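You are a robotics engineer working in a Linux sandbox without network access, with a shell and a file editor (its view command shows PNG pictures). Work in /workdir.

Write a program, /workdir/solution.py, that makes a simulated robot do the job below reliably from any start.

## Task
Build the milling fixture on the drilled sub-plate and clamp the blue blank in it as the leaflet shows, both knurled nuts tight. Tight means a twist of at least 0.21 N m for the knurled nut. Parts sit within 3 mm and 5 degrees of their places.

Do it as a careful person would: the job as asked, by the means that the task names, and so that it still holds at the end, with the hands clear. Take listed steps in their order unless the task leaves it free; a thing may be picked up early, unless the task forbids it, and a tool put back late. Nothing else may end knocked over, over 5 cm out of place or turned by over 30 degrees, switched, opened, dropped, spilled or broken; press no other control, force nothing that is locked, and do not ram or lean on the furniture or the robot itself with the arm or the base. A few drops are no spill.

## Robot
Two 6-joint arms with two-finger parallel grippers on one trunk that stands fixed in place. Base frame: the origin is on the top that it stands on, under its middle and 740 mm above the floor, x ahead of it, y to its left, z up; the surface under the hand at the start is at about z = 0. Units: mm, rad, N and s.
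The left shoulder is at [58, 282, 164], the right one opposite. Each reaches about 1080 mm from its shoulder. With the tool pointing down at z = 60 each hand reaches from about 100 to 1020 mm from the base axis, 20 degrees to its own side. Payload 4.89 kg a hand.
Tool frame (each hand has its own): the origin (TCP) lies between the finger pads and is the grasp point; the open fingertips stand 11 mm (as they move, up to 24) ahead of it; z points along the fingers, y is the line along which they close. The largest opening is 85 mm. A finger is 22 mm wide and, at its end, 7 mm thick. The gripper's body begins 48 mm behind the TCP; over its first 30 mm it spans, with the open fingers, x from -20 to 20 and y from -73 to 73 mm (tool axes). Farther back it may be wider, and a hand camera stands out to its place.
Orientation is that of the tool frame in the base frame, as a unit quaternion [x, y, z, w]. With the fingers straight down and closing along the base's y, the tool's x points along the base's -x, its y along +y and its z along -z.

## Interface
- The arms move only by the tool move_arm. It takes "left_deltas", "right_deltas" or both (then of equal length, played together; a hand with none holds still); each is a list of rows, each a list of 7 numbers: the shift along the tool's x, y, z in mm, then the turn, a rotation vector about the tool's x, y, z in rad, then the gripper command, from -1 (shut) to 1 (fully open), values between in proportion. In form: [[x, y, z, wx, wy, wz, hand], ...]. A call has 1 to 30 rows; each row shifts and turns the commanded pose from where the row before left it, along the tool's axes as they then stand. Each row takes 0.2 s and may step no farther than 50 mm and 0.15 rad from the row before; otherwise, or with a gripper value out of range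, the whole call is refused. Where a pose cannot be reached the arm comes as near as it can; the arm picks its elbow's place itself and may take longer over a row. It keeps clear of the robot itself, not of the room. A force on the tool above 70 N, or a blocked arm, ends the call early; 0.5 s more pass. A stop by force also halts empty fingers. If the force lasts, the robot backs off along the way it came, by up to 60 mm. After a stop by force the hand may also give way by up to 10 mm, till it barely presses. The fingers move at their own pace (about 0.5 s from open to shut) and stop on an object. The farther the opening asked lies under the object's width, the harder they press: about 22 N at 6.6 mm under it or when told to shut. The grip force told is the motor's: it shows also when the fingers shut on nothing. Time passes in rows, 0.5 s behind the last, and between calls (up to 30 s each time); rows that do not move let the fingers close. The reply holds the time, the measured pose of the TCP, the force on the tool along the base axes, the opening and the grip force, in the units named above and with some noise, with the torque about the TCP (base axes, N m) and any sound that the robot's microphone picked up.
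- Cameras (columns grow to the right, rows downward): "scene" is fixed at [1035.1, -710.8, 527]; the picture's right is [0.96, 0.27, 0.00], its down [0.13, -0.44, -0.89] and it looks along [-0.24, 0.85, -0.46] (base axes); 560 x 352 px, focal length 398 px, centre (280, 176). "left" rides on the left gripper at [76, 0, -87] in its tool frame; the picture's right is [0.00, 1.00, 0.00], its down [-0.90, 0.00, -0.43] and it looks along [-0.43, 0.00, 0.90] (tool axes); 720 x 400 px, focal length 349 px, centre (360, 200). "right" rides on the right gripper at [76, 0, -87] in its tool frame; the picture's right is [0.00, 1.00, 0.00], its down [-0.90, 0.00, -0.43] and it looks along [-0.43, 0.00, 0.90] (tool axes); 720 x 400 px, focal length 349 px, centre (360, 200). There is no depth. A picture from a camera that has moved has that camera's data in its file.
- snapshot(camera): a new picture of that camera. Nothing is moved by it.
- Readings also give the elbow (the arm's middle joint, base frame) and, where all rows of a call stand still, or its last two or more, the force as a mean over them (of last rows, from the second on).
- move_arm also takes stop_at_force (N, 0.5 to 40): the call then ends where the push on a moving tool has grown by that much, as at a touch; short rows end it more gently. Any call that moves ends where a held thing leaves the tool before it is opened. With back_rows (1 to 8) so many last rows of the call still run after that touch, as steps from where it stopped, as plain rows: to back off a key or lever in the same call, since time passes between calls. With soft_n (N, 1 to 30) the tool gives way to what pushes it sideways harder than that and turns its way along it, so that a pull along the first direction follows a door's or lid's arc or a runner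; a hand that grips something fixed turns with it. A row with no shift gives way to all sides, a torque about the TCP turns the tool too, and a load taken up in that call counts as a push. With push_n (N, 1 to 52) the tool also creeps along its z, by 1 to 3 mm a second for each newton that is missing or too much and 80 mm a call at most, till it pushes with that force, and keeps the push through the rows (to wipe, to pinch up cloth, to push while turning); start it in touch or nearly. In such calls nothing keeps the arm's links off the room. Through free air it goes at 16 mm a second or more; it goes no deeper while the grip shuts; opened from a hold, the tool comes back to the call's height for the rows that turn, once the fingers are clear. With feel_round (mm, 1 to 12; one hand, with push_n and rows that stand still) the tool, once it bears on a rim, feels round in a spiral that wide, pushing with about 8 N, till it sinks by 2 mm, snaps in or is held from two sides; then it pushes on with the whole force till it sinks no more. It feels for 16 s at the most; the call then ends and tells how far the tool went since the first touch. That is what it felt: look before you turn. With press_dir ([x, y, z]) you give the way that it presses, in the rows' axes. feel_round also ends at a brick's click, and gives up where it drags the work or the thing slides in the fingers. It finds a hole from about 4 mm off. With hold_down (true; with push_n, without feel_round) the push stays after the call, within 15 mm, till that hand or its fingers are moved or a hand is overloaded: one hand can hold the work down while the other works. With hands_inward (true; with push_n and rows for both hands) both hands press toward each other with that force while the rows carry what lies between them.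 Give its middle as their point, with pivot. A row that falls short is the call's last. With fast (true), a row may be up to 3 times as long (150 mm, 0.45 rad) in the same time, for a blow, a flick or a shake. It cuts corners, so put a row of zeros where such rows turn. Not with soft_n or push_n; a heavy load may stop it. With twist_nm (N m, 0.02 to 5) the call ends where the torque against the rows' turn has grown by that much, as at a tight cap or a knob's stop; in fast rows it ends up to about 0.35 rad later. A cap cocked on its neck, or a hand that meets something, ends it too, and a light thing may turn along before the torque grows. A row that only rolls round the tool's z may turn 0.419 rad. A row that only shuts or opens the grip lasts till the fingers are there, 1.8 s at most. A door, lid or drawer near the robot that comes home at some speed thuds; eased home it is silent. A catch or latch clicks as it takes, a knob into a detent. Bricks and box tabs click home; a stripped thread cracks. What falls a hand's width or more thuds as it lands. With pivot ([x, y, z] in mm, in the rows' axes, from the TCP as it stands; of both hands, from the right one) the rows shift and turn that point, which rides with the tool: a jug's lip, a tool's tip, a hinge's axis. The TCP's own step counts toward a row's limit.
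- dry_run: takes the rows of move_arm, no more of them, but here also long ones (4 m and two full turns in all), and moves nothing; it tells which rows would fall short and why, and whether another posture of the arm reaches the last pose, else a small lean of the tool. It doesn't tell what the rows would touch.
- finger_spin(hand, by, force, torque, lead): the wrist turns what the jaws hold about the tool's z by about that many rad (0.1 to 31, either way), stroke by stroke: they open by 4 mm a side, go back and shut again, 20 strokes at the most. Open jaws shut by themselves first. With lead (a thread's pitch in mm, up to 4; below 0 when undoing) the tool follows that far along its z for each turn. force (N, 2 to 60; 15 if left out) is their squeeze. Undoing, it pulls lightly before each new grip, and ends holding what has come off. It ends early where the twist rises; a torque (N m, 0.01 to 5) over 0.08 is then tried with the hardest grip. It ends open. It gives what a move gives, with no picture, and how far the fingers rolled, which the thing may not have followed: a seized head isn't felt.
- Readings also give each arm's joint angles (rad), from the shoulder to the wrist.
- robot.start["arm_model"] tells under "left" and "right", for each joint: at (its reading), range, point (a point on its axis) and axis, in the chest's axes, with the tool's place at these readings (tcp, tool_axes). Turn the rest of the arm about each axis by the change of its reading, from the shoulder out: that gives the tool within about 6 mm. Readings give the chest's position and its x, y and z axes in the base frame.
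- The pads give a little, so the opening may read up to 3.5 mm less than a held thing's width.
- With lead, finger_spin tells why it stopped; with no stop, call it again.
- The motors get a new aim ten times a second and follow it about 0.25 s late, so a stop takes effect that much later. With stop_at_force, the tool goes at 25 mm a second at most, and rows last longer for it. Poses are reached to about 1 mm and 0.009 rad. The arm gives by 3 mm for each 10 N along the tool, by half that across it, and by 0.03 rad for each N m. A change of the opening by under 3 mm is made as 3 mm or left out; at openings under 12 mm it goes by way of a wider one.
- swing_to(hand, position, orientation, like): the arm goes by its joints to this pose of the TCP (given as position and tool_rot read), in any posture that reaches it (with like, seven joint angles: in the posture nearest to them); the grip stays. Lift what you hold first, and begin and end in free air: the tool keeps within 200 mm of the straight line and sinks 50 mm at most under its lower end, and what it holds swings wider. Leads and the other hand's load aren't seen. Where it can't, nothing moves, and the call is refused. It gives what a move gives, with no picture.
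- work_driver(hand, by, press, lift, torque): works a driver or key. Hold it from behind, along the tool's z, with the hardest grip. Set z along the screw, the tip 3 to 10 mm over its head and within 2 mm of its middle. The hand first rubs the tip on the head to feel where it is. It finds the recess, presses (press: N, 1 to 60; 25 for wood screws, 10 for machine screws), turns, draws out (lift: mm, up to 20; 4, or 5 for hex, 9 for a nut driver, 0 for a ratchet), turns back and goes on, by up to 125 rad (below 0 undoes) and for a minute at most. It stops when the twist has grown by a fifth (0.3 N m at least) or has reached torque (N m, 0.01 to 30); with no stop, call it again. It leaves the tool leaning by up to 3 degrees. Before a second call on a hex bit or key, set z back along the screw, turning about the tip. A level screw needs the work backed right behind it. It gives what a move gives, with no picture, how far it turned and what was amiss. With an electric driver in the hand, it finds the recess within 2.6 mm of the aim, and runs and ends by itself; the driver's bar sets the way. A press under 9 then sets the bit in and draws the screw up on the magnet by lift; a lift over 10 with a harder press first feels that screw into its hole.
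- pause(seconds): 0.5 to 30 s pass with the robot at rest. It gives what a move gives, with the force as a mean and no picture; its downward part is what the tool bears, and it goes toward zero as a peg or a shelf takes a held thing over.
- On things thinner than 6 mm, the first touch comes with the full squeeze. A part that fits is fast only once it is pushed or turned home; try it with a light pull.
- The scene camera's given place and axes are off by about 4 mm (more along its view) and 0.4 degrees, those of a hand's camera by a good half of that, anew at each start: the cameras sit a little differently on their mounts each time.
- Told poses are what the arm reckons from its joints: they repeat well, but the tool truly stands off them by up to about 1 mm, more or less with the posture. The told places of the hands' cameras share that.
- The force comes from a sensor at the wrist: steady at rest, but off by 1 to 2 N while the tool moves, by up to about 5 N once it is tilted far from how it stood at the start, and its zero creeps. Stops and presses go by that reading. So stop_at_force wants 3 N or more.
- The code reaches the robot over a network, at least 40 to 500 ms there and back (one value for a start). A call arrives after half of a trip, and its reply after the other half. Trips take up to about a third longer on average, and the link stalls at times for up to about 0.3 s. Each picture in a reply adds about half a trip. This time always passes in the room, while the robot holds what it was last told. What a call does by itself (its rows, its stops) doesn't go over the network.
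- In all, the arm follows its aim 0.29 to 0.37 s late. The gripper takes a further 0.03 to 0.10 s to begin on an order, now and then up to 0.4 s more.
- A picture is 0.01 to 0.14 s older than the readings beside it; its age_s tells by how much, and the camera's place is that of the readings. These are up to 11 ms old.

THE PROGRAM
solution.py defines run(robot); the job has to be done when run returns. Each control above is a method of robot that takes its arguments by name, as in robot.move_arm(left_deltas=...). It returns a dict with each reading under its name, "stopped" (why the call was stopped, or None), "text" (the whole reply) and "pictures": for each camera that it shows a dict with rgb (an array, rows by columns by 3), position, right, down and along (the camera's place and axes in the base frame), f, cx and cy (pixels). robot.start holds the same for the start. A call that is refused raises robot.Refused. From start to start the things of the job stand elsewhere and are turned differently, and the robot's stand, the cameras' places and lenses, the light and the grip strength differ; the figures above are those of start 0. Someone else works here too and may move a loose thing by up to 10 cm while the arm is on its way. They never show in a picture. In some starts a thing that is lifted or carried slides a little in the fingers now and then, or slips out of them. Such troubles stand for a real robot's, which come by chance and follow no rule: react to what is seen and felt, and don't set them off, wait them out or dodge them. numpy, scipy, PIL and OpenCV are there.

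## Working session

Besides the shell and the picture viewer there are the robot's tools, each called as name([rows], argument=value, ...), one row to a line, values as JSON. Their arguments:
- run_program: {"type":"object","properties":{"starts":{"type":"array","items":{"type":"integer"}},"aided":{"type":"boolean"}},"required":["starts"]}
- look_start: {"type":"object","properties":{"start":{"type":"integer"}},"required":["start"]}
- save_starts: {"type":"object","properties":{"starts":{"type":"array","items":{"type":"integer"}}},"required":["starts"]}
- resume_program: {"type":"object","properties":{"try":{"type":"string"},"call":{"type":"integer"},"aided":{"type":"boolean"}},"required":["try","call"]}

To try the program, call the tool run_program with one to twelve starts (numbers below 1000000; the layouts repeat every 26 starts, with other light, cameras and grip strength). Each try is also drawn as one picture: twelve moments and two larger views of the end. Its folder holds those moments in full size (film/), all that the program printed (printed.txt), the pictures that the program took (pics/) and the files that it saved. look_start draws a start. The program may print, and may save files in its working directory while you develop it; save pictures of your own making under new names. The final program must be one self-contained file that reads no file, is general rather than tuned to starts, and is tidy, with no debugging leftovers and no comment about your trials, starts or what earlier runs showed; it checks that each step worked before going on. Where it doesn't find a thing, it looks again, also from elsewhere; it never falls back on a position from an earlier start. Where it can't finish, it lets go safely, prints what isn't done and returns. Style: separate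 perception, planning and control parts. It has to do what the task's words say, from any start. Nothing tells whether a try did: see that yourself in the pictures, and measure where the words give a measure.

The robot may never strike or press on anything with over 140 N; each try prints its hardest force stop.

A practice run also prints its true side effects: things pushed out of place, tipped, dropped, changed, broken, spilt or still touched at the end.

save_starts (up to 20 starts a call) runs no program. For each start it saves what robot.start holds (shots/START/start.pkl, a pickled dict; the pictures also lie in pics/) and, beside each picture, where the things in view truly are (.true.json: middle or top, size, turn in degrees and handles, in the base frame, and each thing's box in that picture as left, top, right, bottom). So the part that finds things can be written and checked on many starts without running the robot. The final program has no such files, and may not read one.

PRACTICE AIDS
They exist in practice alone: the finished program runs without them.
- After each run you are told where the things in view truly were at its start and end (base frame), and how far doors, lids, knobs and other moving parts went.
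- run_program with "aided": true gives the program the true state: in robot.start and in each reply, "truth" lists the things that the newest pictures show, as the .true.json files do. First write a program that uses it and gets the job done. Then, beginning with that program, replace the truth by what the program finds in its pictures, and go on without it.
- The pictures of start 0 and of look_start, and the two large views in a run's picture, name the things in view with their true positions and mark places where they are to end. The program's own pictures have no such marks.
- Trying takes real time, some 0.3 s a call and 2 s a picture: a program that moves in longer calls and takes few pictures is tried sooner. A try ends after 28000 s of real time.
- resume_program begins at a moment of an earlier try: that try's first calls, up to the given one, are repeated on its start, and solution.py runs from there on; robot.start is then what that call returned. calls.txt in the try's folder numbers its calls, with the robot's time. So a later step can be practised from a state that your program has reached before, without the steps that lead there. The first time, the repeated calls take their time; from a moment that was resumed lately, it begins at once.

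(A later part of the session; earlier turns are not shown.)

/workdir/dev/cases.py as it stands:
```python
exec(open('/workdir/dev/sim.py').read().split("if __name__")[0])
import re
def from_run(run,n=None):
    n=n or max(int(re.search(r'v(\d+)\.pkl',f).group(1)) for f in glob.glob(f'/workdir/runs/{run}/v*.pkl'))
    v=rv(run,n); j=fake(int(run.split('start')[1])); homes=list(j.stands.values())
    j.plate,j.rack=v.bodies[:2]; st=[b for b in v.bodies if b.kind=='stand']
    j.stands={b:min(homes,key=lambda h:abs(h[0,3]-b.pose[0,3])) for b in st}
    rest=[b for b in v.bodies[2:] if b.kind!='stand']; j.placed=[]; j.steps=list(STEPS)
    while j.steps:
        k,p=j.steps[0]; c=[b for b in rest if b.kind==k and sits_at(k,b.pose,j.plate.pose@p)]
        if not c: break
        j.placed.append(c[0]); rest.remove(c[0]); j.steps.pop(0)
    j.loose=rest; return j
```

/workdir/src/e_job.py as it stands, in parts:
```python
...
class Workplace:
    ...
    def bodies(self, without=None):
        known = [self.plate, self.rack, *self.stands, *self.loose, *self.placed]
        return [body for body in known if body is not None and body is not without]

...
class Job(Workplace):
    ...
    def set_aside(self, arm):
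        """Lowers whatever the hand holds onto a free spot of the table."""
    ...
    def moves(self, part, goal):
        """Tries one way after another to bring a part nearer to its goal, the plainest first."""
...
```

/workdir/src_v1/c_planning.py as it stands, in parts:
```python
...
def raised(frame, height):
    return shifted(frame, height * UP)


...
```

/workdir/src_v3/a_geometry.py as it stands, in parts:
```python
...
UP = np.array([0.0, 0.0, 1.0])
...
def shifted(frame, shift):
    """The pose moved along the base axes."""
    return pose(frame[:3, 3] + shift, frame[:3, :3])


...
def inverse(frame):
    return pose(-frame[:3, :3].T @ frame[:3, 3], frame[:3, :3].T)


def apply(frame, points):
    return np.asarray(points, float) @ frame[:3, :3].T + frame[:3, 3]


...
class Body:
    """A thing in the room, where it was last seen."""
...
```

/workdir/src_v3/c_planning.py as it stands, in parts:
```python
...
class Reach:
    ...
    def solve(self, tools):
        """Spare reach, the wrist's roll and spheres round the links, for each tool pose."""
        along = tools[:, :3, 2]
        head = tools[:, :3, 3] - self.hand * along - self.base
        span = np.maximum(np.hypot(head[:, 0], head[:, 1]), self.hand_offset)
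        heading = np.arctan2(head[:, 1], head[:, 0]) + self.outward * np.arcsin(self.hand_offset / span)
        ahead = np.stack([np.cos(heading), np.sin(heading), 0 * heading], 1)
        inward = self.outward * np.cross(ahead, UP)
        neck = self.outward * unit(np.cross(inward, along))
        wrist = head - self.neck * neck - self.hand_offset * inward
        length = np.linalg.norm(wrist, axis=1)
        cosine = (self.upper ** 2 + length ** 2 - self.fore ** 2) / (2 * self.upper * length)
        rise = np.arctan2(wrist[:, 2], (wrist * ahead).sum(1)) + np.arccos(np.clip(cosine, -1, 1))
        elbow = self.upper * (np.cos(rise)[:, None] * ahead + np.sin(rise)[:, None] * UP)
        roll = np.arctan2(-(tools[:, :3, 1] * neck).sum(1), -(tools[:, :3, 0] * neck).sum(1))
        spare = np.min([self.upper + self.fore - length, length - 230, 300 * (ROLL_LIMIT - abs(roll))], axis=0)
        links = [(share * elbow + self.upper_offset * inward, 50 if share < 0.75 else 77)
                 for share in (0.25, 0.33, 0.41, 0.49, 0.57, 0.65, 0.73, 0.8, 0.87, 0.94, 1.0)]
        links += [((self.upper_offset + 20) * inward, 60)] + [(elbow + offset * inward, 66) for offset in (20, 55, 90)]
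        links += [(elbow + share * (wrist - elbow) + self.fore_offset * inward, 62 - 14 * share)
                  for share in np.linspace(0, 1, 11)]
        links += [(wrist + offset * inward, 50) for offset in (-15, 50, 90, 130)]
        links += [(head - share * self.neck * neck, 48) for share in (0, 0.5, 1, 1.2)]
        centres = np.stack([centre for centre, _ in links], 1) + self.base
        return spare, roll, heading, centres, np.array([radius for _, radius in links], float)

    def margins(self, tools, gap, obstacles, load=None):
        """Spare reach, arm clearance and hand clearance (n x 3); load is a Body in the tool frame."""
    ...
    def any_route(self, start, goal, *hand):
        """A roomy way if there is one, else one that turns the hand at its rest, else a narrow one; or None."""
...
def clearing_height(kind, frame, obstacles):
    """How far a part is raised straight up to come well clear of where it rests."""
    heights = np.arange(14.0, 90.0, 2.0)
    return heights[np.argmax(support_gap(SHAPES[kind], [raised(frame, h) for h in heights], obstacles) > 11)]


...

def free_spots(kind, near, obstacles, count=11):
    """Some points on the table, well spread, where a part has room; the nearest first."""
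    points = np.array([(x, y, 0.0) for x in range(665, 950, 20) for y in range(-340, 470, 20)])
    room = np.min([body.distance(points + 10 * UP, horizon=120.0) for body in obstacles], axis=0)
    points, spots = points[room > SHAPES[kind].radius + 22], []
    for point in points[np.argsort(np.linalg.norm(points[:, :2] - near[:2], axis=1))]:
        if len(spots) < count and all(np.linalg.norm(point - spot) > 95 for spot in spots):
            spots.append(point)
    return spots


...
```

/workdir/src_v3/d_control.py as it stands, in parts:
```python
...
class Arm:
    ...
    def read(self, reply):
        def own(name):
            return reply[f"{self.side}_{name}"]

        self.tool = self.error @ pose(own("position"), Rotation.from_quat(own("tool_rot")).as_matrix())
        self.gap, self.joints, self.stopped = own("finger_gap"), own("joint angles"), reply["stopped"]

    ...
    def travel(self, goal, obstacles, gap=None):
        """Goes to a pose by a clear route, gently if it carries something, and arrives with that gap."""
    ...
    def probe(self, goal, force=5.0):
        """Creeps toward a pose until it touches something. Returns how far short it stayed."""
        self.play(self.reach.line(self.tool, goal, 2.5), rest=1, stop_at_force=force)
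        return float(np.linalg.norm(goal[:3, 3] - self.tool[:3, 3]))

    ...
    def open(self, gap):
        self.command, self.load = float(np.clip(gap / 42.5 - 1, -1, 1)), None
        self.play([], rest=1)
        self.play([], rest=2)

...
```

```bash
cd /workdir && sed -n 260,580p src/e_job.py
```

```text
        super().__init__(robot)
        self.last_seen = np.array((*TABLE_SPOTS[0], 0.0))       # where a missing part is looked for first
        self.shunned = []                                       # hand poses that have failed in this step

    # ---- the leaflet stands

    def slide_once(self, stand, goal):
        """Slides a leaflet stand by its top edge, taking just its weight, and looks where it ends."""
        arm = self.left
        self.use(arm)
        grip = plan_slide(arm.reach, stand, goal, self.bodies(stand))
        if grip is None:
            raise Setback("a leaflet stand cannot be slid")
        grasp = stand.pose @ grip
        arm.travel(backed(grasp, STANDOFF), self.bodies(), STAND_GAP)
        arm.settle(backed(grasp, STANDOFF))
        if arm.probe(grasp, 4.0) < 5 and arm.shut(3.0):
            with suppress(Setback):
                arm.go(raised(arm.tool, 2.0))
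                arm.go(raised(goal @ grip, 2.0), 10.0, 0.02)
                arm.go(raised(arm.tool, -2.0))
            moved = arm.tool @ inverse(grip)
            stand.pose = flat_pose(*moved[:2, 3], 0, yaw_of(moved))
        arm.open(STAND_GAP)
        arm.go(backed(arm.tool, STANDOFF))
        self.sight_stand(stand)

    def slide(self, stand, goal):
        for _ in range(4):
            if is_near(stand.pose, goal, 15, deg(8)):
                return
            self.slide_once(stand, goal)
        raise Setback("a leaflet stand does not stay where it is slid")

    def options(self, part):
        """Both arms as things stand, then each with some of the stands slid out of its way."""
        aside = {stand: shifted(home, (0, ASIDE - home[1, 3], 0)) for stand, home in self.stands.items()}
        found = []
        for arm, wanted in ((self.right, self.stands), (self.left, aside)):
            movable = [stand for stand in wanted if apart(stand.pose, wanted[stand]) > 30]
            for count in range(len(movable) + 1):
                for group in itertools.combinations(movable, count):
                    obstacles = [Body("stand", wanted[body]) if body in group else body for body in self.bodies(part)]
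                    found.append(Option(arm, obstacles, {stand: wanted[stand] for stand in group}))
        return sorted(found, key=lambda option: len(option.slides))

    # ---- handling the parts

    def reach_for(self, part, move, gap):
        """Comes up to a part, looks at it afresh and returns the hand's pose on it.

        The part is off the books from here on, until it has been seen at rest again.
        """
        arm = move.option.arm
        self.use(arm)
        part.pose = move.start
        arm.travel(backed(part.pose @ move.grip, STANDOFF), self.bodies(), gap)
        there = self.sight(arm, part)
        grasp, self.last_seen = part.pose @ move.grip, part.middle
        if there and np.any(arm.reach.margins([grasp], gap, self.bodies(part)) < (1.0, 3.0, -0.3)):
            raise Setback(f"the {part.kind} needs another grip")
        self.loose.remove(part)
        if not there:
            raise Setback(f"the {part.kind} is not where it was")
        arm.settle(backed(grasp, 30.0))
        return grasp

    def grasp(self, part, move):
        arm = move.option.arm
        grasp = self.reach_for(part, move, opening(move.width))
        if arm.probe(grasp, 6.0) > 3:
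            raise Setback(f"the fingers met something on their way to the {part.kind}")
        arm.settle(grasp)
        if not arm.shut(move.width):
            raise Setback(f"the fingers missed the {part.kind}")
        arm.load = Body(part.kind, shifted(inverse(move.grip), (inverse(arm.tool) @ grasp)[:3, 3] * (1, 0, 1)))

    def line_up(self, arm, goal, height):
        """Brings the held part over its goal by sight. Returns the hand's pose with the part home."""
        arm.travel(raised(goal @ inverse(arm.load.pose), height), self.bodies())
        if not arm.holds():
            raise Setback(f"the {arm.load.kind} has slipped out of the fingers")
        arm.play([], rest=1)
        view = arm.look()
        arm.load.pose = find_held(view, arm.load)[0]
        for base in (self.plate, self.rack):
            if base.distance(goal[None, :3, 3] * (1, 1, 0)) <= 0:
                blockers = self.bodies(base) + [Body(arm.load.kind, view.tool @ arm.load.pose)]
                seen, quality = refine([view], base.shape, base.pose, blockers, (1.5, 1.5, 0.7, 0, 0, 0.003),
                                       reaches=(9, 6, 4, 3, 2, 1.5))
                goal = seen @ inverse(base.pose) @ goal if quality > 0.35 else goal
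        home = goal @ inverse(arm.load.pose)
        arm.settle(raised(home, height - 5))
        return home

    def put(self, arm, goal):
        """Sets the held part down at its goal, feeling for the hole or stud if there is one."""
        kind = arm.load.kind
        height, fitted = clearing_height(kind, goal, self.bodies()), rest_level(kind, goal) > 1
        floor = (goal @ inverse(arm.load.pose))[2, 3]       # the hand's height at the end if nothing has slid
        for _ in range(3):
            home = self.line_up(arm, goal, height)
            arm.probe(raised(home, min(floor - home[2, 3], 0) - 3.0))
            if fitted and arm.height - floor > 6.0:
                arm.feel_down()
            if fitted and 1.5 < arm.height - floor < 7.0:
                arm.probe(raised(arm.tool, -10.0), 10.0)
            if arm.height < max(floor + 7.0, home[2, 3] + 3.0) and arm.holds():
                return self.release(arm, kind, goal, home)
            arm.go(raised(arm.tool, home[2, 3] + height - arm.height), 5.0)
        raise Setback(f"the {kind} does not go home")

    def release(self, arm, kind, goal, home):
        """Lets go of a part and books it where it is seen; looks closely unless it was felt to seat."""
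        part, seated = Body(kind, goal), abs(arm.height - home[2, 3]) < 3.0
        self.last_seen = part.middle
        arm.open(opening(arm.width))
        arm.withdraw(self.bodies() + [part])
        if seated and self.sight(arm, part, 4.0) and sits_at(kind, part.pose, goal):
            part.pose = goal if rest_level(kind, goal) > RACK_TOP + 1 else part.pose
            return self.book(part)
        return self.inspect(self.last_seen, expected=True)

    def screw_on(self, arm, goal):
        """Starts the held nut on its stud, then runs it down."""
        home = self.line_up(arm, goal, clearing_height("nut", goal, self.bodies()) + 2)
        arm.probe(raised(home, 2.0), 4.0)
        arm.feel_down(6.0, 3.0)
        arm.roll(min(4.5, ROLL_LIMIT + arm.reach.solve(arm.tool[None])[1][0]), push_n=5.0)
        if not arm.holds() or apart(arm.tool, home) > 4.5:
            raise Setback("the nut did not start on its stud")
        return self.tighten(arm, goal, home)

    def tighten(self, arm, goal, home):
        """Spins the nut down until the wrist has felt the full twist twice in a row."""
        self.last_seen, felt = goal[:3, 3], []
        while len(felt) < 8 and arm.height > home[2, 3] - 6:
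            felt.append(arm.spin(NUT_TORQUE, NUT_PITCH))
            if felt[-2:] == [True, True]:
                return self.release(arm, "nut", goal, raised(home, 0.5))
        raise Setback("the nut does not come tight")

    def shove(self, part, move):
        """Drags a part along under the fingertips, or pushes it with their side."""
        arm = move.option.arm
        touch = self.reach_for(part, move, move.width)
        if move.manner == "drag":
            arm.settle(raised(touch, 6.0))
            arm.probe(raised(touch, -6.0), 4.0)
            if abs(arm.height - touch[2, 3]) > 4.5:
                raise Setback(f"the fingers did not land on the {part.kind}")
            arm.go(raised(arm.tool, -3.5))
        elif arm.probe(touch) > 4:
            raise Setback(f"the fingers met something on their way to the {part.kind}")
        grip, path = inverse(part.pose) @ arm.tool, drag_path(part.pose, move.goal)
        arm.play([frame @ grip for frame in path], stop_at_force=25.0)
        part.pose = arm.tool @ inverse(grip)
        arm.go(raised(arm.tool, 10.0))
        part.pose = flat_pose(*part.pose[:2, 3], 0, yaw_of(part.pose)) if lies_flat(move.start) else part.pose
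        self.last_seen = part.middle
        arm.withdraw(self.bodies() + [part])
        if lies_flat(move.start) and self.sight(arm, part, 14.0, deg(24)):
            return self.book(part)
        return self.inspect(self.last_seen, expected=True)

    def let_go(self, arm):
        """Empties the hand without dropping anything, and draws it back."""
        if arm.load is not None:
            self.last_seen = arm.tool[:3, 3] * (1, 1, 0)
            if arm.gap > 2:
                with suppress(Setback):
                    self.set_aside(arm)
        if arm.command == -1.0:
            arm.open(opening(arm.gap) + 4)
        with suppress(Setback):
            arm.withdraw(self.bodies())

    def set_aside(self, arm):
        """Lowers whatever the hand holds onto a free spot of the table."""
        load = Body(arm.load.kind, arm.tool @ arm.load.pose)
        drop = apply(load.pose, load.shape.corners)[:, 2].min()
        for spot in free_spots(load.kind, load.middle, self.bodies()):
            tool = shifted(arm.tool, spot - load.middle * (1, 1, 0) - drop * UP)
            if np.all(arm.reach.margins([raised(tool, 5.0), raised(tool, 30.0)], 85.0, self.bodies()) > 0):
                arm.travel(raised(tool, 30.0), self.bodies())
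                arm.probe(raised(tool, -20.0))
                self.last_seen = spot
                return

    # ---- the leaflet's steps

    def moves(self, part, goal):
        """Tries one way after another to bring a part nearer to its goal, the plainest first."""
        kind, options = part.kind, self.options(part)
        if is_on_stud(part, goal):
            yield plan_move(options, kind, part.pose, goal)
            return
        usual = [option for option in options if not (option.slides and kind in PEGS)]
        spots = free_spots(kind, goal[:3, 3], [body for option in options for body in option.obstacles])
        stops = table_stops(kind, spots, np.eye(3))
        if kind in PEGS:
            others = [body for body in self.loose + self.placed if body is not part]
            stops = [hole for hole in self.holes if apart(hole, part.pose) > 5 and apart(hole, goal) > 5
                     and all(body.distance(hole[None, :3, 3] + 5 * UP) > 13 for body in others)]
        yield plan_move(usual, kind, part.pose, goal, [], True, self.shunned)
        yield plan_move(usual, kind, part.pose, goal, stops, True, self.shunned)
        yield plan_move(options, kind, part.pose, goal, [], False, self.shunned)
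        yield plan_move(options, kind, part.pose, goal, stops, False, self.shunned)
        if kind in BLOCKS and lies_flat(part.pose):
            yield from (plan_drag(option, kind, part.pose, goal) for option in options)
        stops += table_stops(kind, spots, ON_ITS_SIDE)
        as_it_lies = squared(kind, part.pose, deg(55))[:3, :3]
        if max(as_it_lies[2]) < 0.9 or as_it_lies[2, 1] > 0.9:
            stops += table_stops(kind, spots, as_it_lies)
        yield plan_move(options, kind, part.pose, goal, stops, False, self.shunned)
        manners = ["push"] if kind in PEGS else ["push", "drag"]
        for shift, manner, option in itertools.product(shove_shifts(part, self.bodies(part)), manners, options):
            yield plan_shove(option, part, shift, manner, self.shunned)

    def plan(self, part, goal):
        return next(filter(None, self.moves(part, goal)), None)

    def make(self, part, move, goal):
        """Makes one move. Returns the part that is seen where it ends, if any."""
        for stand, there in move.option.slides.items():
            self.slide(stand, there)
        if move.manner != "carry":
            return self.shove(part, move)
        arm = move.option.arm
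        self.grasp(part, move)
        if is_on_stud(part, goal):
            return self.tighten(arm, goal, goal @ move.grip)
        arm.go(raised(arm.tool, clearing_height(part.kind, part.pose, self.bodies())), 5.0)
        screws = part.kind == "nut" and sits_at("nut", move.goal, goal)
        return (self.screw_on if screws else self.put)(arm, move.goal)

    def advance(self, kind, goal):
        """Moves a part of this kind toward its goal. Returns it once it is seen to be there."""
        parts = [part for part in self.loose if part.kind == kind]
        for part in sorted(parts, key=lambda part: (part is not self.latest, apart(part.pose, goal))):
            if kind != "nut" and sits_at(kind, part.pose, goal):
                return part
            move = self.plan(part, goal)
            if move is not None:
                self.shunned.append(move.start @ move.grip)
                part = self.make(part, move, goal)
                if move.manner == "carry":
                    self.shunned.pop()
                return part if part is not None and part.kind == kind and sits_at(kind, part.pose, goal) else None
        self.last_seen = parts[0].middle
        self.loose.remove(parts[0])
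        raise Setback(f"no hand can take the {kind} as it seems to lie")

    def do_step(self, kind, goal):
        self.shunned, given_up, bumped = [], Counter(), False
        for _ in range(MOST_MOVES):
            try:
                for stand in self.stands if bumped else ():
                    self.sight_stand(stand)
                bumped = False
                if self.missing() - given_up:
                    self.search(self.last_seen)
                    given_up = self.missing()
                if all(part.kind != kind for part in self.loose):
                    break
                part = self.advance(kind, goal)
                if part is not None:
                    return part
            except Setback as trouble:
                print(f"Trying again: {trouble}.")
                bumped = "blocked" in str(trouble)
                self.let_go(self.active)
        raise Setback(f"a {kind} could not be put in its place")

    def build(self):
        while self.steps:
            kind, place = self.steps[0]
            part = self.do_step(kind, self.plate.pose @ place)
            self.loose.remove(part)
            self.placed.append(part)
            self.steps.pop(0)

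    def tidy_up(self):
        """Slides the leaflet stands back and takes the hands clear."""
        for stand, home in self.stands.items():
            self.sight_stand(stand)
            self.slide(stand, home)
        for arm in (self.left, self.right):
            self.park(arm)


def persist(job, action, tries):
    """Does something; whatever goes wrong, empties the hand and tries again. Returns whether it was done."""
    for _ in range(tries):
        try:
            action()
            return True
        except Exception as trouble:
            print(f"Setback: {trouble}.")
            with suppress(Setback):
                job.let_go(job.active)
    return False


def run(robot):
    job = Job(robot)
    if persist(job, job.survey, 3):
        persist(job, job.build, 2)
    if not persist(job, job.tidy_up, 3):
        print("Not done: the leaflet stands may not be back in their places.")
    if job.steps:
        print("Not done: still to be fitted are", ", ".join(kind for kind, _ in job.steps) + ".")
    else:
        print("Done: the fixture is built and both nuts are tight.")
```

```bash
cd /workdir && cat dev/sim.py && cat dev/debug.py && ls runs | tail -30
```

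```text
exec(open('/workdir/dev/lib.py').read())
from types import SimpleNamespace as NS
ST=pickle.load(open('/workdir/shots/0/start.pkl','rb'))
def ln(v,f): t=f@v.grip; return f"{np.degrees(np.arccos(min(1,-t[2,2])))*np.sign(-t[2,0]):.0f}"
def fm(v): return f"{v.option.arm.side[0]} c{v.cost:.1f} w{v.width:.0f} {ln(v,v.start)}>{ln(v,v.goal)} {v.goal[:3,3].round().astype(int).tolist()}t{np.degrees(np.arccos(v.goal[2,2].clip(-1,1))):.0f}{' S%d'%len(v.option.slides) if v.option.slides else ''}"
def fake(n,rng=None,noise=0):
    j=Job.__new__(Job); B=layout(n)
    if rng is not None:
        off=flat_pose(*rng.normal(0,noise,2),0,0)
        for b in B: b.pose=off@b.pose
    j.left,j.right=(NS(side=s,reach=Reach(ST,s)) for s in ('left','right'))
    j.plate,j.rack=B[:2]; j.stands={b:b.pose for b in B if b.kind=='stand'}; j.loose=[b for b in B[2:] if b.kind!='stand']; j.placed=[]; j.steps=list(STEPS); j.shunned=[]; j.latest=None
    j.holes=[b.pose for b in j.loose if b.kind in PEGS]+[j.plate.pose@p for k,p in STEPS if k in PEGS]
    return j
def route_ok(j,part,m):
    r=m.option.arm.reach; obs=m.option.obstacles; load=Body(part.kind,inverse(m.grip))
    a=raised(m.start@m.grip,clearing_height(part.kind,m.start,obs)); b=raised(m.goal@m.grip,clearing_height(part.kind,m.goal,obs))
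    return r.any_route(a,b,m.width,obs,load) is not None
def step(j,part=None,most=8):
    kind,place=j.steps[0]; goal=j.plate.pose@place; out=[]
    part=part or min((b for b in j.loose if b.kind==kind),key=lambda b:apart(b.pose,goal))
    for _ in range(most):
        t=time.time(); m=j.plan(part,goal)
        if m is None: out.append('NONE'); break
        for s,p in m.option.slides.items(): s.pose=p
        out.append((m.manner.upper()+' %d '%np.degrees(wrap(yaw_of(m.goal)-yaw_of(m.start))) if m.manner!='carry' else '' if route_ok(j,part,m) else 'NOROUTE ')+fm(m)+f' {time.time()-t:.0f}s'); part.pose=standard(kind,m.goal)
        if m.width<3: j._way=unit((m.goal-m.start)[:3,3]); out[-1]=out[-1][:5]+out[-1][7]+' '+ln(m,m.start)+f' {(m.goal-m.start)[:2,3].round().astype(int).tolist()} {time.time()-t:.0f}s'; part.pose=resettle(j,part); out[-1]+=' -> '+desc(part)
        if sits_at(kind,part.pose,goal): break
    else: out.append('LOOP')
    part.pose=goal; j.loose.remove(part); j.placed.append(part); j.steps.pop(0)
    return kind+': '+' | '.join(out)
if __name__=='__main__' and sys.argv[0].endswith('sim.py'):
    for n in map(int,sys.argv[1:]):
        j=fake(n); print('layout',n,dict(j.missing()))
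        while j.steps: print('  ',step(j),flush=True)


# ---- DEV ONLY
import pickle as _pickle, time as _time, traceback as _tb, functools as _ft
np.set_printoptions(precision=1, suppress=True, linewidth=200)
_LOG = open('log.txt', 'w'); _S = dict(n=0, t=0, call=0, truth={}, job=None)
def _log(*a): print(f"[{_S['call']} {_S['t']:.0f}]", *a, file=_LOG, flush=True)
def _fmt(v):
    if isinstance(v, np.ndarray) and v.shape == (4, 4):
        return f"{v[:3,3]}y{np.degrees(yaw_of(v)):.1f}t{np.degrees(np.arccos(np.clip(v[2,2],-1,1))):.1f}"
    if isinstance(v, Body): return v.kind + _fmt(v.pose)
    if isinstance(v, Move):
        def ln(f): t = f @ v.grip; return f"{np.degrees(np.arccos(min(1, -t[2, 2]))) * np.sign(-t[2, 0]):.0f}"
        return f"M({v.manner} {v.option.arm.side} c{v.cost:.1f} w{v.width:.0f} lean {ln(v.start)}>{ln(v.goal)} tip{apply(v.grip, (0, 0, fingertip(v.width)))} to {_fmt(v.goal)}{' slide%d' % len(v.option.slides) if v.option.slides else ''})"
    if isinstance(v, Arm): return v.side
    if isinstance(v, View): return f"v{getattr(v,'n','')}"
    if isinstance(v, (float, np.floating)): return f"{v:.2f}"
    if isinstance(v, (list, tuple)): return '(' + ' '.join(map(_fmt, v)) + ')' if len(v) < 10 else '(..)'
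    if isinstance(v, (Job, Reach, Shape, Palette, Option)) or callable(v): return ''
    return str(v)
class _Robot:
    def __init__(s, r): s.r = r; s.start = r.start; s.Refused = r.Refused
    def __getattr__(s, name):
        def call(**kw):
            if _S['t'] > globals().get('TIME_CAP', 3400): raise RuntimeError('DEV time cap')
            o = getattr(s.r, name)(**kw); _S['call'] += 1; _S['t'] = o.get('t', _S['t']); _S['last'] = o
            extra = [l for l in o['text'].split('\n') if l and not l.startswith(('left_', 'right_', 't:', 'chest', 'hardest')) and 'joints allow' not in l]
            opts = {k: v for k, v in kw.items() if 'deltas' not in k and k != 'press_dir'}
            if name != 'snapshot':
                side = kw.get('hand') or ('left' if 'left_deltas' in kw else 'right')
                if extra or opts: _log('     ', name, opts, o[side + '_position'], 'f', o[side + '_force'], 'tq', o[side + '_wrist_torque'], 'gap', o[side + '_finger_gap'], *[e[:150] for e in extra])
                arm = _S['job'] and getattr(_S['job'], side)
                if arm and arm.load and o.get('truth'):
                    T = pose(o[side + '_position'], Rotation.from_quat(o[side + '_tool_rot']).as_matrix())
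                    c = [x for x in o['truth'] if arm.load.kind in x['name']]
                    if c:
                        x = min(c, key=lambda x: np.linalg.norm(np.array(x['centre']) - T[:3, 3])); r = apply(inverse(T), x['centre'])
                        if _S.get('held') is arm.load and np.linalg.norm(r - _S['rel']) > 2.0: _log('SLID', arm.load.kind, 'tool', r - _S['rel'], 'base', T[:3, :3] @ (r - _S['rel']), 'tilt', x['tilt'], 'at', x['centre'])
                        _S['held'], _S['rel'] = arm.load, r
            return o
        return call
def _truth(kind, near):
    t = _S['last'].get('truth')
    if not t: return ''
    c = [x for x in t if {'strap': 'strap', 'stand': 'leaflet'}.get(kind, kind) in x['name']]
    if not c: return 'TRUTH none'
    x = min(c, key=lambda x: np.linalg.norm(np.array(x['centre']) - near))
    return f"TRUTH {x['centre']} y{x['yaw']} t{x['tilt']} z{x['foot_top_z']}"
def _wrap(owner, name, before=False, args=True):
    f = owner[name] if isinstance(owner, dict) else getattr(owner, name)
    @_ft.wraps(f)
    def g(*a, **k):
        if before: _log('>', name, *map(_fmt, a))
        t = _time.process_time()
        try: r = f(*a, **k)
        except Setback as e: _log('!!', name, e); raise
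        t = _time.process_time() - t
        if not before:
            tail = ''
            if name == 'locate': tail = _truth(a[1], r[0][:3, 3])
            if name == 'identify': tail = _fmt(a[0]) + a[1] + ' mid' + str(apply(r[0], SHAPES[a[1]].middle)) + _truth(a[1], r[0][:3, 3])
            if name == 'find_strays': tail = _fmt(a[0])
            if name == 'find_held': tail = 'world ' + _fmt(a[0].tool @ r[0]) + _truth(a[1].kind, a[0].tool[:3, 3])
            if name != 'locate' or sys._getframe(1).f_code.co_name in ('sight',):
                _log('  ', name, *(map(_fmt, a) if args else ()), '=>', _fmt(r), tail, f'{t:.1f}s' if t > 1 else '')
        return r
    if isinstance(owner, dict): owner[name] = g
    else: setattr(owner, name, g)
import sys
_look = Arm.look
def _look2(s):
    v = _look(s); _S['n'] += 1; v.n = _S['n']; o = _S['last']
    _pickle.dump(dict(pictures=o['pictures'], truth=o.get('truth'), err=s.mount_error, aerr=s.error, gap=s.gap, tool=v.tool, palette=s.palette and (s.palette.table, s.palette.metal),
                      load=s.load and (s.load.kind, s.load.pose), bodies=[(b.kind, b.pose) for b in _S['job'].bodies()]), open(f'v{v.n}.pkl', 'wb'))
    return v
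Arm.look = _look2
for _n in ('locate', 'find_held', 'find_stand', 'refit_stand', 'find_plate', 'find_rack', 'find_pegs', 'find_loose', 'calibrate', 'identify', 'find_strays'):
    if _n in globals() and _n != 'refit_stand': _wrap(globals(), _n, args=_n in ('locate', 'find_held', 'find_stand'))
_wrap(Job, 'survey_stand', args=False)
for _n in ('grasp', 'put', 'shove', 'slide_once', 'screw_on', 'tighten', 'let_go', 'set_aside', 'search', 'inspect'):
    if hasattr(Job, _n): _wrap(Job, _n, before=True)
_wrap(Job, 'plan', args=False)
_init = Job.__init__
def _init2(s, r): _init(s, r); _S['job'] = s
Job.__init__ = _init2
_print = print
def print(*a, **k):
    _print(*a, **k)
    if 'file' not in k: _log('PRINT', *a)
    if sys.exc_info()[0] not in (None, Setback, RuntimeError) and 'file' not in k: _log(_tb.format_exc())
_run = run
def run(robot):
    try: _run(_Robot(robot))
    except Exception: _log(_tb.format_exc()); print(_tb.format_exc()[-600:])
    _log('END cpu', round(_time.process_time()))
033_start19
033_start20
033_start21
033_start22
033_start23
033_start37
034_start13
034_start169
034_start170
034_start171
034_start172
034_start173
034_start174
034_start175
034_start176
034_start177
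034_start178
034_start179
035_start13
036_start182
036_start183
036_start184
036_start185
036_start187
036_start188
036_start189
036_start190
036_start191
036_start192
036_start194
```

```bash
cd /workdir && grep -n "no clear way" -B14 -A16 runs/036_start190/log.txt | cut -c1-230 | head -80; cat dev/lib.py | head -60
```

```text
53-[161 289] > put  right [835.9  86.1  24. ]y-120.0t0.0
54-[166 302]    find_held v31 pin[-7.3  0.  27.8]y180.0t157.5 => ([-7.  -0.2 27.8]y180.0t157.6 0.33) world [835.9  87.7  48.5]y-120.2t0.1TRUTH [836.0, 87.0, 57.0] y-15.0 t1 z[36.0, 77.0] 
55-[169 306]       move_arm {'stop_at_force': 5.0} [833.6, 83.4, 63.4] f [0.3, -0.7, 1.0] tq [-0.05, 0.14, 0.03] gap 16.0 stopped in row 5 (right hand): the force on the tool changed by as much as was asked; the commanded pose now
56-[170 309]       move_arm {'push_n': 10.0, 'feel_round': 4.0} [832.5, 82.4, 52.0] f [-0.3, 0.0, 1.9] tq [-0.06, 0.06, 0.03] gap 16.0 the right tool went since the first touch: [-0.9, -0.6, -11.0] stopped in row 4 (right hand): i
57-[174 314]    locate v32 pin [835.9  86.1  24. ]y-120.0t0.0 (..) 4.00 0.00 => ([837.   86.7  24. ]y-120.0t0.0 0.69) TRUTH [835.0, 86.0, 32.0] y-15.0 t0 z[12.0, 52.0] 
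58-[174 314]    plan => M(carry left c11.7 w20 lean -53>-52 tip[-7.5  0.  18.2] to [835.9 238.1  24. ]y75.0t0.0 slide2)  4.0s
59-[174 314] > slide_once  stand[581.5 212.   -0. ]y-5.8t0.0 [581.5 -95.   -0. ]y-5.8t0.0
60-[181 338]       move_arm {'stop_at_force': 4.0} [525.8, 217.4, 264.8] f [-1.3, -0.8, 0.6] tq [0.09, -0.1, 0.09] gap 50.4
61-[195 365] > slide_once  stand[215.5 107.5  -0. ]y-180.0t0.0 [215.5 -95.   -0. ]y-180.0t0.0
62-[202 383]       move_arm {'stop_at_force': 4.0} [271.3, 106.9, 264.9] f [-0.1, -0.5, 2.5] tq [0.11, -0.18, -0.04] gap 50.4
63-[215 405] > grasp  post[ 816.3 -211.1   18. ]y89.9t0.0 M(carry left c11.7 w20 lean -53>-52 tip[-7.5  0.  18.2] to [835.9 238.1  24. ]y75.0t0.0 slide2)
64-[220 414]    locate v35 post [ 816.3 -211.1   18. ]y74.9t0.0 (..) 6.00 0.00 => ([ 815.6 -211.9   18. ]y74.9t0.0 0.61) TRUTH [815.0, -212.0, 34.0] y-180.0 t0 z[6.0, 61.0] 
65-[223 421]       move_arm {'stop_at_force': 6.0} [818.3, -201.2, 50.9] f [-0.8, -0.7, 1.5] tq [0.21, -0.1, -0.01] gap 27.6
66-[227 427] > put  left [835.9 238.1  24. ]y75.0t0.0
67:[227 427] !! put no clear way for the left arm
68:[227 427] PRINT Trying again: no clear way for the left arm.
69-[227 427] > let_go  left
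70-[227 427] > set_aside  left
71:[227 427] !! set_aside no clear way for the left arm
72-[230 439] > search  [ 818.9 -200.     0. ]
73-[236 448]    find_strays => ([ 825.7 -212.8   24. ]) v36 
74-[236 448] > inspect  [ 825.7 -212.8   24. ]
75-[239 452]    find_strays => ([ 825.3 -218.    24. ]) v37 
76-[242 455]    find_strays => ([ 851.5 -210.7   24. ]) v38 
77-[245 460]    find_strays => ([ 832.  -242.5   24. ]) v39 
78-[245 460]    identify => ([ 815.7 -211.9   17.9]y-0.0t0.0 0.82) (v37 v38 v39)post mid[ 815.7 -211.9   33.9]TRUTH [815.0, -212.0, 34.0] y173.0 t0 z[6.0, 61.0] 5.3s
79-[245 460]    plan => M(carry right c10.0 w20 lean 0>-0 tip[ 0.  0. 12.] to [ 816.3 -123.2   18. ]y14.9t0.0)  1.3s
80-[245 460] > grasp  post[ 815.7 -211.9   17.9]y-0.0t0.0 M(carry right c10.0 w20 lean 0>-0 tip[ 0.  0. 12.] to [ 816.3 -123.2   18. ]y14.9t0.0)
81-[250 478]    locate v40 post [ 815.7 -211.9   17.9]y-0.0t0.0 (..) 6.00 0.00 => ([ 815.3 -211.4   17.9]y-0.0t0.0 0.61) TRUTH [815.0, -212.0, 34.0] y173.0 t0 z[6.0, 61.0] 
82-[252 484]       move_arm {'stop_at_force': 6.0} [813.7, -211.2, 54.6] f [0.2, -0.1, 0.1] tq [-0.02, 0.03, -0.01] gap 28.3
83-[256 490] > put  right [ 816.3 -123.2   18. ]y14.9t0.0
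84-[259 493]    find_held v41 post[ 0.1  0.  37.1]y180.0t180.0 => ([-0.1  1.1 37.1]y-180.0t179.8 0.47) world [ 816.6 -121.9   42.4]y14.8t0.2TRUTH [816.0, -122.0, 58.0] y-173.0 t0 z[31.0, 86.0] 
85-[261 496]       move_arm {'stop_at_force': 5.0} [814.3, -124.1, 64.3] f [-0.3, 0.2, -1.0] tq [0.06, 0.09, -0.01] gap 19.6 stopped in row 6 (right hand): the force on the tool changed by as much as was asked; the commanded pose 
86-[262 502]       move_arm {'push_n': 10.0, 'feel_round': 4.0} [812.6, -123.9, 55.1] f [0.1, 0.4, 0.2] tq [0.04, 0.0, 0.02] gap 19.6 the right tool went since the first touch: [-1.9, 0.4, 0.1] stopped in row 4 (right hand): it sa
87-[266 507]    locate v42 post [ 816.3 -123.2   18. ]y14.9t0.0 (..) 4.00 0.00 => ([ 815.  -123.4   18. ]y14.9t0.0 0.59) TRUTH [815.0, -124.0, 34.0] y-172.0 t0 z[6.0, 61.0] 
import glob,pickle,json,sys,time
for _f in sorted(glob.glob('/workdir/src/*.py')): exec(compile(open(_f).read(),_f,'exec'))
np.set_printoptions(precision=2,suppress=True,linewidth=200)
MOUNT=pose((76,0,-87),Rotation.from_matrix(np.array([[0,1,0],[-.9026,0,-.4305],[-.4305,0,.9026]]).T).as_matrix())
def getview(path,err=np.eye(4),gap=85.0):
    if path.endswith('.pkl'):
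        o=pickle.load(open(path,'rb')); pic=list(o['pictures'].values())[0]
    else:
        pic=json.load(open(path[:-4]+'.json')); pic['rgb']=cv2.imread(path)[...,::-1].copy(); o={}
    v=View(pic,err,None,gap); v.tool=v.told@inverse(MOUNT); v.raw=pic['rgb']; v.truth=o.get('truth'); return v
def overlay(view,items,blockers=(),zoom=4,half=60,centre=None,gamma=0.8):
    c=view.project(apply(items[0][1],SHAPES[items[0][0]].middle)) if centre is None else np.array(centre)
    hw,hh=(half,half) if np.isscalar(half) else half
    M=np.array([[zoom,0,(hw-c[0])*zoom],[0,zoom,(hh-c[1])*zoom]],float)
    im=cv2.warpAffine(((view.raw/255.)**gamma*255).astype(np.uint8),M,(int(2*hw*zoom),int(2*hh*zoom)),flags=cv2.INTER_CUBIC)
    for k,fr in items:
        e=view.visible_edges(SHAPES[k],fr,blockers)
        for p in view.project(apply(fr,e[:,:3]))*zoom+M[:,2]: cv2.circle(im,(round(p[0]),round(p[1])),1 if zoom>=2 else 0,(255,0,255),-1)
    return im
def sheet(ims,cols,path='/workdir/pics/m.png'):
    h=max(i.shape[0] for i in ims); w=max(i.shape[1] for i in ims); rows=-(-len(ims)//cols)
    W=np.zeros((rows*h,cols*w,3),np.uint8)
    for k,i in enumerate(ims): W[(k//cols)*h:(k//cols)*h+i.shape[0],(k%cols)*w:(k%cols)*w+i.shape[1]]=i
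    cv2.imwrite(path,W[...,::-1])
KIND={'heel post':'post','locating pin':'pin','rest button':'button','milling blank':'blank','strap clamp':'strap','thick washer':'washer','knurled nut':'nut','leaflet':'stand'}
def truth_bodies(things):
    out=[]
    for t in things:
        k=KIND.get(t['name'])
        if not k: continue
        x,y,z=t['centre']; yaw=deg(t['yaw'])
        if k in PEGS: f=flat_pose(x,y,t['foot_top_z'][0]+SHANK)
        elif k=='stand': f=flat_pose(x,y,0,yaw-np.pi/2)
        elif k=='strap': f=flat_pose(x,y,t['foot_top_z'][0],yaw+np.pi)
        else: f=flat_pose(x,y,t['foot_top_z'][0],yaw)
        out.append(Body(k,f))
    return out
def layout(n):
    things=[]
    for f in sorted(glob.glob(f'/workdir/shots/{n%26}/pics/*.true.json')):
        for t in json.load(open(f))['things']:
            if not any(t['centre']==u['centre'] for u in things): things.append(t)
    b=truth_bodies(things)
    if sum(x.kind=='stand' for x in b)<2: b.append(Body('stand',flat_pose(214,110,0,np.pi)))
    return [Body('plate',flat_pose(835,110,0,np.pi/2)),Body('rack',flat_pose(840,-190,0,np.pi/2))]+b
def rv(run,n):
    o=pickle.load(open(glob.glob(f'/workdir/runs/{run}*/v{n}.pkl')[0],'rb')); pic=list(o['pictures'].values())[0]
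    v=View(pic,o['err'],o['tool'],o['gap'],None,o.get('aerr',np.eye(4))); v.raw=pic['rgb']; v.truth=o['truth']; v.bodies=[Body(*b[:2]) for b in o['bodies']]
    v.palette=o['palette'] and Palette(*o['palette']); v.load=o['load'] and Body(*o['load']); return v
def full(v,extra=(),zoom=1):
    return overlay(v,[(b.kind,b.pose) for b in list(v.bodies)+list(extra)],zoom=zoom,half=(360,200),centre=(360,200),gamma=1)
```

```bash
cd /workdir && export OMP_NUM_THREADS=1 && rm -rf src_v4 && cp -r src src_v4 && (python3 dev/sim.py 0 3 7 8 > /tmp/simA_1.txt 2>&1 & python3 dev/sim.py 13 15 24 25 > /tmp/simA_2.txt 2>&1; wait) ; cat /tmp/simA_1.txt /tmp/simA_2.txt | cut -c1-220 | head -130
```

```text
layout 0 {}
   button: r c7.5 w16 -45>-45 [835, 168, 24]t0 2s
   button: r c6.1 w16 -15>-15 [851, 52, 24]t0 1s
   button: r c6.1 w16 -15>-15 [819, 52, 24]t0 1s
   pin: r c7.3 w16 -30>-30 [835, 134, 24]t0 2s
   pin: r c6.4 w16 -23>-23 [835, 86, 24]t0 1s
   post: r c10.5 w20 0>0 [835, -18, 24]t0 2s | l c6.3 w20 -23>-23 [835, 238, 24]t0 1s
   post: r c4.2 w20 0>0 [835, -18, 24]t0 0s
   blank: DRAG 14 l c3.3 w70 22>22 [953, 167, 0]t0 S2 3s | l c5.9 w54 -23>-23 [835, 110, 36]t0 1s
   strap: l c5.3 w26 0>0 [835, 13, 60]t0 1s
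   strap: l c4.7 w26 0>0 [835, 207, 60]t0 1s
   washer: l c5.0 w23 0>0 [835, 18, 72]t0 1s
   washer: l c4.6 w23 0>0 [835, 202, 72]t0 1s
   nut: l c5.2 w30 0>0 [835, 18, 80]t0 1s
   nut: l c9.1 w30 -15>-15 [725, 100, 0]t0 8s | l c4.0 w30 0>0 [835, 202, 80]t0 2s
layout 3 {}
   button: r c7.5 w16 -45>-45 [835, 168, 24]t0 2s
   button: r c6.1 w16 -15>-15 [851, 52, 24]t0 1s
   button: r c6.1 w16 -15>-15 [819, 52, 24]t0 1s
   pin: r c7.3 w16 -30>-30 [835, 134, 24]t0 1s
   pin: r c6.4 w16 -23>-23 [835, 86, 24]t0 1s
   post: l c11.7 w20 -53>-53 [835, 238, 24]t0 S2 4s
   post: r c5.4 w20 -15>-15 [835, -18, 24]t0 0s
   blank: DRAG 30 l c3.8 w70 30>30 [983, 109, 0]t0 3s | l c6.0 w54 -38>-38 [835, 110, 36]t0 1s
   strap: l c5.3 w26 0>0 [835, 13, 60]t0 1s
   strap: l c4.7 w26 0>0 [835, 207, 60]t0 1s
   washer: l c5.0 w23 0>0 [835, 18, 72]t0 1s
   washer: l c4.7 w23 0>0 [835, 202, 72]t0 1s
   nut: l c9.2 w30 7>8 [845, 320, 0]t0 5s | l c4.5 w30 0>0 [835, 18, 80]t0 1s
   nut: l c8.8 w30 8>8 [665, 420, 0]t0 3s | l c4.0 w30 0>0 [835, 202, 80]t0 0s
layout 7 {}
   button: r c13.2 w16 -22>-23 [819, 52, 24]t0 2s | l c5.7 w16 8>8 [835, 168, 24]t0 0s
   button: r c14.0 w16 -23>-23 [819, 52, 24]t0 2s | l c6.6 w16 -23>-23 [851, 52, 24]t0 0s
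   button: r c7.8 w16 -8>-8 [819, 52, 24]t0 3s
   pin: l c10.0 w10 -30>-30 [835, 134, 24]t0 S2 5s
   pin: l c8.4 w16 -45>-45 [835, 86, 24]t0 1s
   post: l c7.7 w20 -53>-53 [835, 238, 24]t0 1s
   post: r c5.4 w20 8>8 [835, -18, 24]t0 0s
   blank: l c6.2 w54 -38>-38 [835, 110, 36]t0 0s
   strap: l c5.3 w26 0>0 [835, 13, 60]t0 1s
   strap: l c4.7 w26 0>0 [835, 207, 60]t0 0s
   washer: l c5.5 w23 0>0 [835, 18, 72]t0 1s
   washer: l c5.9 w23 8>8 [835, 202, 72]t0 1s
   nut: l c9.3 w30 7>8 [845, 320, 0]t0 3s | l c4.5 w30 0>0 [835, 18, 80]t0 1s
   nut: l c4.0 w30 0>0 [835, 202, 80]t0 0s
layout 8 {}
   button: r c7.5 w16 -45>-45 [835, 168, 24]t0 1s
   button: r c6.1 w16 -15>-15 [851, 52, 24]t0 1s
   button: r c6.1 w16 -15>-15 [819, 52, 24]t0 1s
   pin: r c7.3 w16 -30>-30 [835, 134, 24]t0 1s
   pin: r c6.4 w16 -23>-23 [835, 86, 24]t0 1s
   post: r c10.7 w20 0>0 [835, -18, 24]t0 2s | l c6.5 w20 -23>-23 [835, 238, 24]t0 1s
   post: r c4.2 w20 0>0 [835, -18, 24]t0 0s
   blank: DRAG 14 l c3.6 w70 30>30 [961, 118, 0]t0 S2 2s | l c6.1 w54 -30>-30 [835, 110, 36]t0 0s
   strap: l c5.3 w26 0>0 [835, 13, 60]t0 1s
   strap: l c4.6 w26 0>0 [835, 207, 60]t0 0s
   washer: l c5.0 w23 0>0 [835, 18, 72]t0 1s
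   washer: l c4.7 w23 0>0 [835, 202, 72]t0 1s
   nut: l c4.7 w30 0>0 [835, 18, 80]t0 1s
   nut: l c8.9 w30 7>8 [705, 460, 0]t0 3s | l c4.0 w30 0>0 [835, 202, 80]t0 0s
layout 13 {'button': 3, 'pin': 2, 'post': 2, 'blank': 1, 'strap': 2, 'washer': 2, 'nut': 2}
Traceback (most recent call last):
  File "/workdir/dev/sim.py", line 35, in <module>
    while j.steps: print('  ',step(j),flush=True)
                              ~~~~^^^
  File "/workdir/dev/sim.py", line 21, in step
    part=part or min((b for b in j.loose if b.kind==kind),key=lambda b:apart(b.pose,goal))
                 ~~~^^^^^^^^^^^^^^^^^^^^^^^^^^^^^^^^^^^^^^^^^^^^^^^^^^^^^^^^^^^^^^^^^^^^^^
ValueError: min() iterable argument is empty
```

```bash
cd /workdir && export OMP_NUM_THREADS=1 && python3 - <<'EOF'
import re
p='src/c_planning.py'; s=open(p).read()
old="""        links += [(elbow + share * (wrist - elbow) + self.fore_offset * inward, 62 - 14 * share)
                  for share in np.linspace(0, 1, 11)]
        links += [(wrist + offset * inward, 50) for offset in (-15, 50, 90, 130)]
"""
new="""        links += [(elbow + share * (wrist - elbow) + self.fore_offset * inward, 62 - 14 * share if share < 0.85 else 64)
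                  for share in np.linspace(0, 1, 11)]
        links += [(wrist + offset * inward, 64 if offset < 0 else 50) for offset in (-15, 50, 90, 130)]
"""
assert old in s; s=s.replace(old,new)
old='''def free_spots(kind, near, obstacles, count=11):'''
new='''def has_way(kind, move):
    """Whether the hand has a clear way for a move once it has lifted the part."""
    reach, obstacles = move.option.arm.reach, move.option.obstacles
    ends = [raised(frame @ move.grip, clearing_height(kind, frame, obstacles)) for frame in (move.start, move.goal)]
    return reach.any_route(*ends, move.width, obstacles, Body(kind, inverse(move.grip))) is not None


def free_spots(kind, near, obstacles, count=11):'''
assert old in s; s=s.replace(old,new)
open(p,'w').write(s)

p='src/e_job.py'; s=open(p).read()
old='''        return next(filter(None, self.moves(part, goal)), None)
'''
new='''        """The first move that can be made, or None."""
        for move in filter(None, self.moves(part, goal)):
            if move.manner != "carry" or has_way(part.kind, move):
                return move
            self.shunned.append(move.start @ move.grip)
        return None
'''
assert old in s; s=s.replace(old,new)
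old=s[s.index('    def set_aside(self, arm):'):s.index("    # ---- the leaflet's steps")]
new='''    def set_aside(self, arm):
        """Lowers whatever the hand holds onto a free spot of the table, or else where it is."""
        load = Body(arm.load.kind, arm.tool @ arm.load.pose)
        level = arm.height - apply(load.pose, load.shape.corners)[:, 2].min()
        for spot in free_spots(load.kind, load.middle, self.bodies()):
            tool = shifted(arm.tool, spot - load.middle * (1, 1, 0) + (level - arm.height) * UP)
            if np.all(arm.reach.margins([raised(tool, 5.0), raised(tool, 30.0)], 85.0, self.bodies()) > 0):
                with suppress(Setback):
                    arm.travel(raised(tool, 30.0), self.bodies())
                break
        way = [raised(arm.tool, -depth) for depth in np.linspace(0, arm.height - level + 20, 20)]
        roomy = arm.reach.margins(way[1:], arm.gap, self.bodies())[:, 1] > 0
        arm.probe(way[np.cumprod(roomy).sum()])
        self.last_seen = arm.tool[:3, 3] * (1, 1, 0)

'''
s=s.replace(old,new)
open(p,'w').write(s)
EOF
(python3 dev/sim.py 0 3 7 8 1 2 > /tmp/simB_1.txt 2>&1 & python3 dev/sim.py 4 5 6 9 10 12 > /tmp/simB_2.txt 2>&1; wait) ; diff <(sed 's/ [0-9]*s\( \|$\)/\1/g' /tmp/simA_1.txt) <(sed 's/ [0-9]*s\( \|$\)/\1/g' /tmp/simB_1.txt | head -60); grep -c . /tmp/simB_*.txt; grep -n "NONE\|LOOP\|NOROUTE\|Error" /tmp/simB_*.txt
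```

```text
/tmp/simB_1.txt:90
/tmp/simB_2.txt:90
```

```bash
cd /workdir && export OMP_NUM_THREADS=1 && cat dev/mc.py | head -70; cat dev/mc2
```

```text
# Monte-Carlo of dropped parts: mc.py seed0 count [kinds]
exec(open('/workdir/dev/cases.py').read())
LAY=[0,1,2,3,4,5,6,7,8,9,10,12]
def gaps(shape,frames,bodies):
    pts=on_all(frames,shape.skin); g=pts[...,2].min(1)
    for b in bodies:
        g=np.minimum(g,b.distance(pts,horizon=10.).min(1))
        sk=apply(b.pose,b.shape.skin); sk=sk[np.linalg.norm(sk[:,:2]-frames[0,:2,3],axis=1)<shape.radius*1.5+10]
        if len(sk):
            loc=(sk[None]-frames[:,None,:3,3])@frames[:,:3,:3]; g=np.minimum(g,shape.distance(loc.reshape(-1,3)).reshape(len(frames),-1).min(1))
    return g
COM=dict(button=(0,0,3.6),pin=(0,0,7),post=(0,0,17),blank=(0,0,12),strap=(-3,0,6),washer=(0,0,4),nut=(0,0,10.5))
def settle(kind,frame,bodies,rng):
    shape=SHAPES[kind]; com=np.array(COM[kind],float); xy0=apply(frame,com)[:2]
    bodies=[b for b in bodies if b.distance(np.array([[*xy0,20.]]),horizon=200.)[0]<shape.radius+70]
    def land(F,n):
        for _ in range(n):
            g=gaps(shape,F,bodies); F[:,2,3]-=np.where(g<0,2*g,g)
        return F,gaps(shape,F,bodies)
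    frame=land(frame[None].copy(),30)[0][0]; best=1e9
    for it in range(46):
        s=0.93**it; V=rng.normal(0,1,(30,6))*[3,3,0,.12,.12,.04]*s*rng.choice([.2,1],(30,6)); V[0]=0
        F,g=land(np.array([raised(nudged(frame,v,about=apply(frame,com)),2*s) for v in V]),4)
        c=on_all(F,com[None])[:,0]; e=c[:,2]+0.45*np.linalg.norm(c[:,:2]-apply(frame,com)[:2],axis=1)+99*(g<-.3)
        frame=F[e.argmin()]
    return standard(kind,frame)
def scenario(seed,kinds=None):
    rng=np.random.default_rng(seed); j=fake(LAY[seed%12]); ks=[i for i,(k,_) in enumerate(STEPS) if not kinds or k in kinds]; k=ks[rng.integers(len(ks))]
    for i in range(k+1):
        kind,place=j.steps[0]; goal=j.plate.pose@place; part=min((b for b in j.loose if b.kind==kind),key=lambda b:apart(b.pose,goal))
        if i<k: part.pose=goal; j.loose.remove(part); j.placed.append(part); j.steps.pop(0)
    src=part.pose if kind!='blank' else flat_pose(rng.uniform(900,950),rng.uniform(0,280),0,np.pi/2+rng.normal(0,.3))
    while True:
        a=rng.uniform(); xy=src[:2,3]*(1-a)+goal[:2,3]*a+rng.normal(0,12 if kind in BLOCKS else 30,2)
        R=turn((0,0,yaw_of(src)+a*wrap(yaw_of(goal)-yaw_of(src))+rng.normal(0,.2)))@turn(rng.normal(0,.15,3))
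        if kind in PEGS or rng.uniform()<(.1 if kind=='blank' else .3): R=Rotation.random(random_state=rng).as_matrix()
        part.pose=settle(kind,pose((*xy,190),R),j.bodies(part),rng)
        sq=squared(kind,part.pose)
        if np.linalg.norm(turn_vector(sq[:3,:3].T@part.pose[:3,:3]))<deg(3): part.pose=lowered(part.shape,sq,j.bodies(part))
        if not(kind in PEGS and part.pose[2,2]>.9) and not (kind in('pin','post') and part.pose[2,2]<-.9) and part.middle[0]>690-60*(kind=='strap'): return j,part
def resettle(j,part):
    if part.kind not in PEGS and abs(part.pose[2,2])<.2 and abs(j._way@part.pose[:3,2])>.95: part.pose=raised(turned_in_place(part.kind,part.pose,turn(np.cross(UP,j._way)*1.5)@part.pose[:3,:3]),5.)
    part.pose=settle(part.kind,raised(part.pose,3.0),j.bodies(part),np.random.default_rng(1)); sq=squared(part.kind,part.pose,deg(3))
    return lowered(part.shape,sq,j.bodies(part))
def desc(part): return f"{part.kind} {part.middle.round().astype(int).tolist()} y{np.degrees(yaw_of(part.pose)):.0f} up{part.pose[2,:3].round(2).tolist()}"
if __name__=='__main__' and sys.argv[0].endswith('mc.py'):
    seeds=range(int(sys.argv[1]),int(sys.argv[1])+int(sys.argv[2])) if ',' not in sys.argv[1] else map(int,filter(None,sys.argv[1].split(',')))
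    for seed in seeds:
        j,part=scenario(seed,[a for a in sys.argv[2:] if a.isalpha()]); print(seed,desc(part),'::',step(j,part).split(': ')[1],flush=True)
#!/bin/bash
# mc2 "args1" "args2"
cd /workdir; export OMP_NUM_THREADS=1 OPENBLAS_NUM_THREADS=1
(timeout ${T:-560} python3 dev/mc.py $1 > /tmp/m1.txt 2>&1 &  timeout ${T:-560} python3 dev/mc.py $2 > /tmp/m2.txt 2>&1; wait)
cat /tmp/m1.txt /tmp/m2.txt | sed 's/ c[0-9.]* / /g; s/, /,/g; s/-0\.0\([],]\)/0\1/g; s/\.0\([],]\)/\1/g; s/ -> [a-z]* / ->/g; s/\[835,110,36\]t0/G/; s/ [0-9]s//g' | grep -E "${G:-.}" | cut -c1-${W:-260}
```

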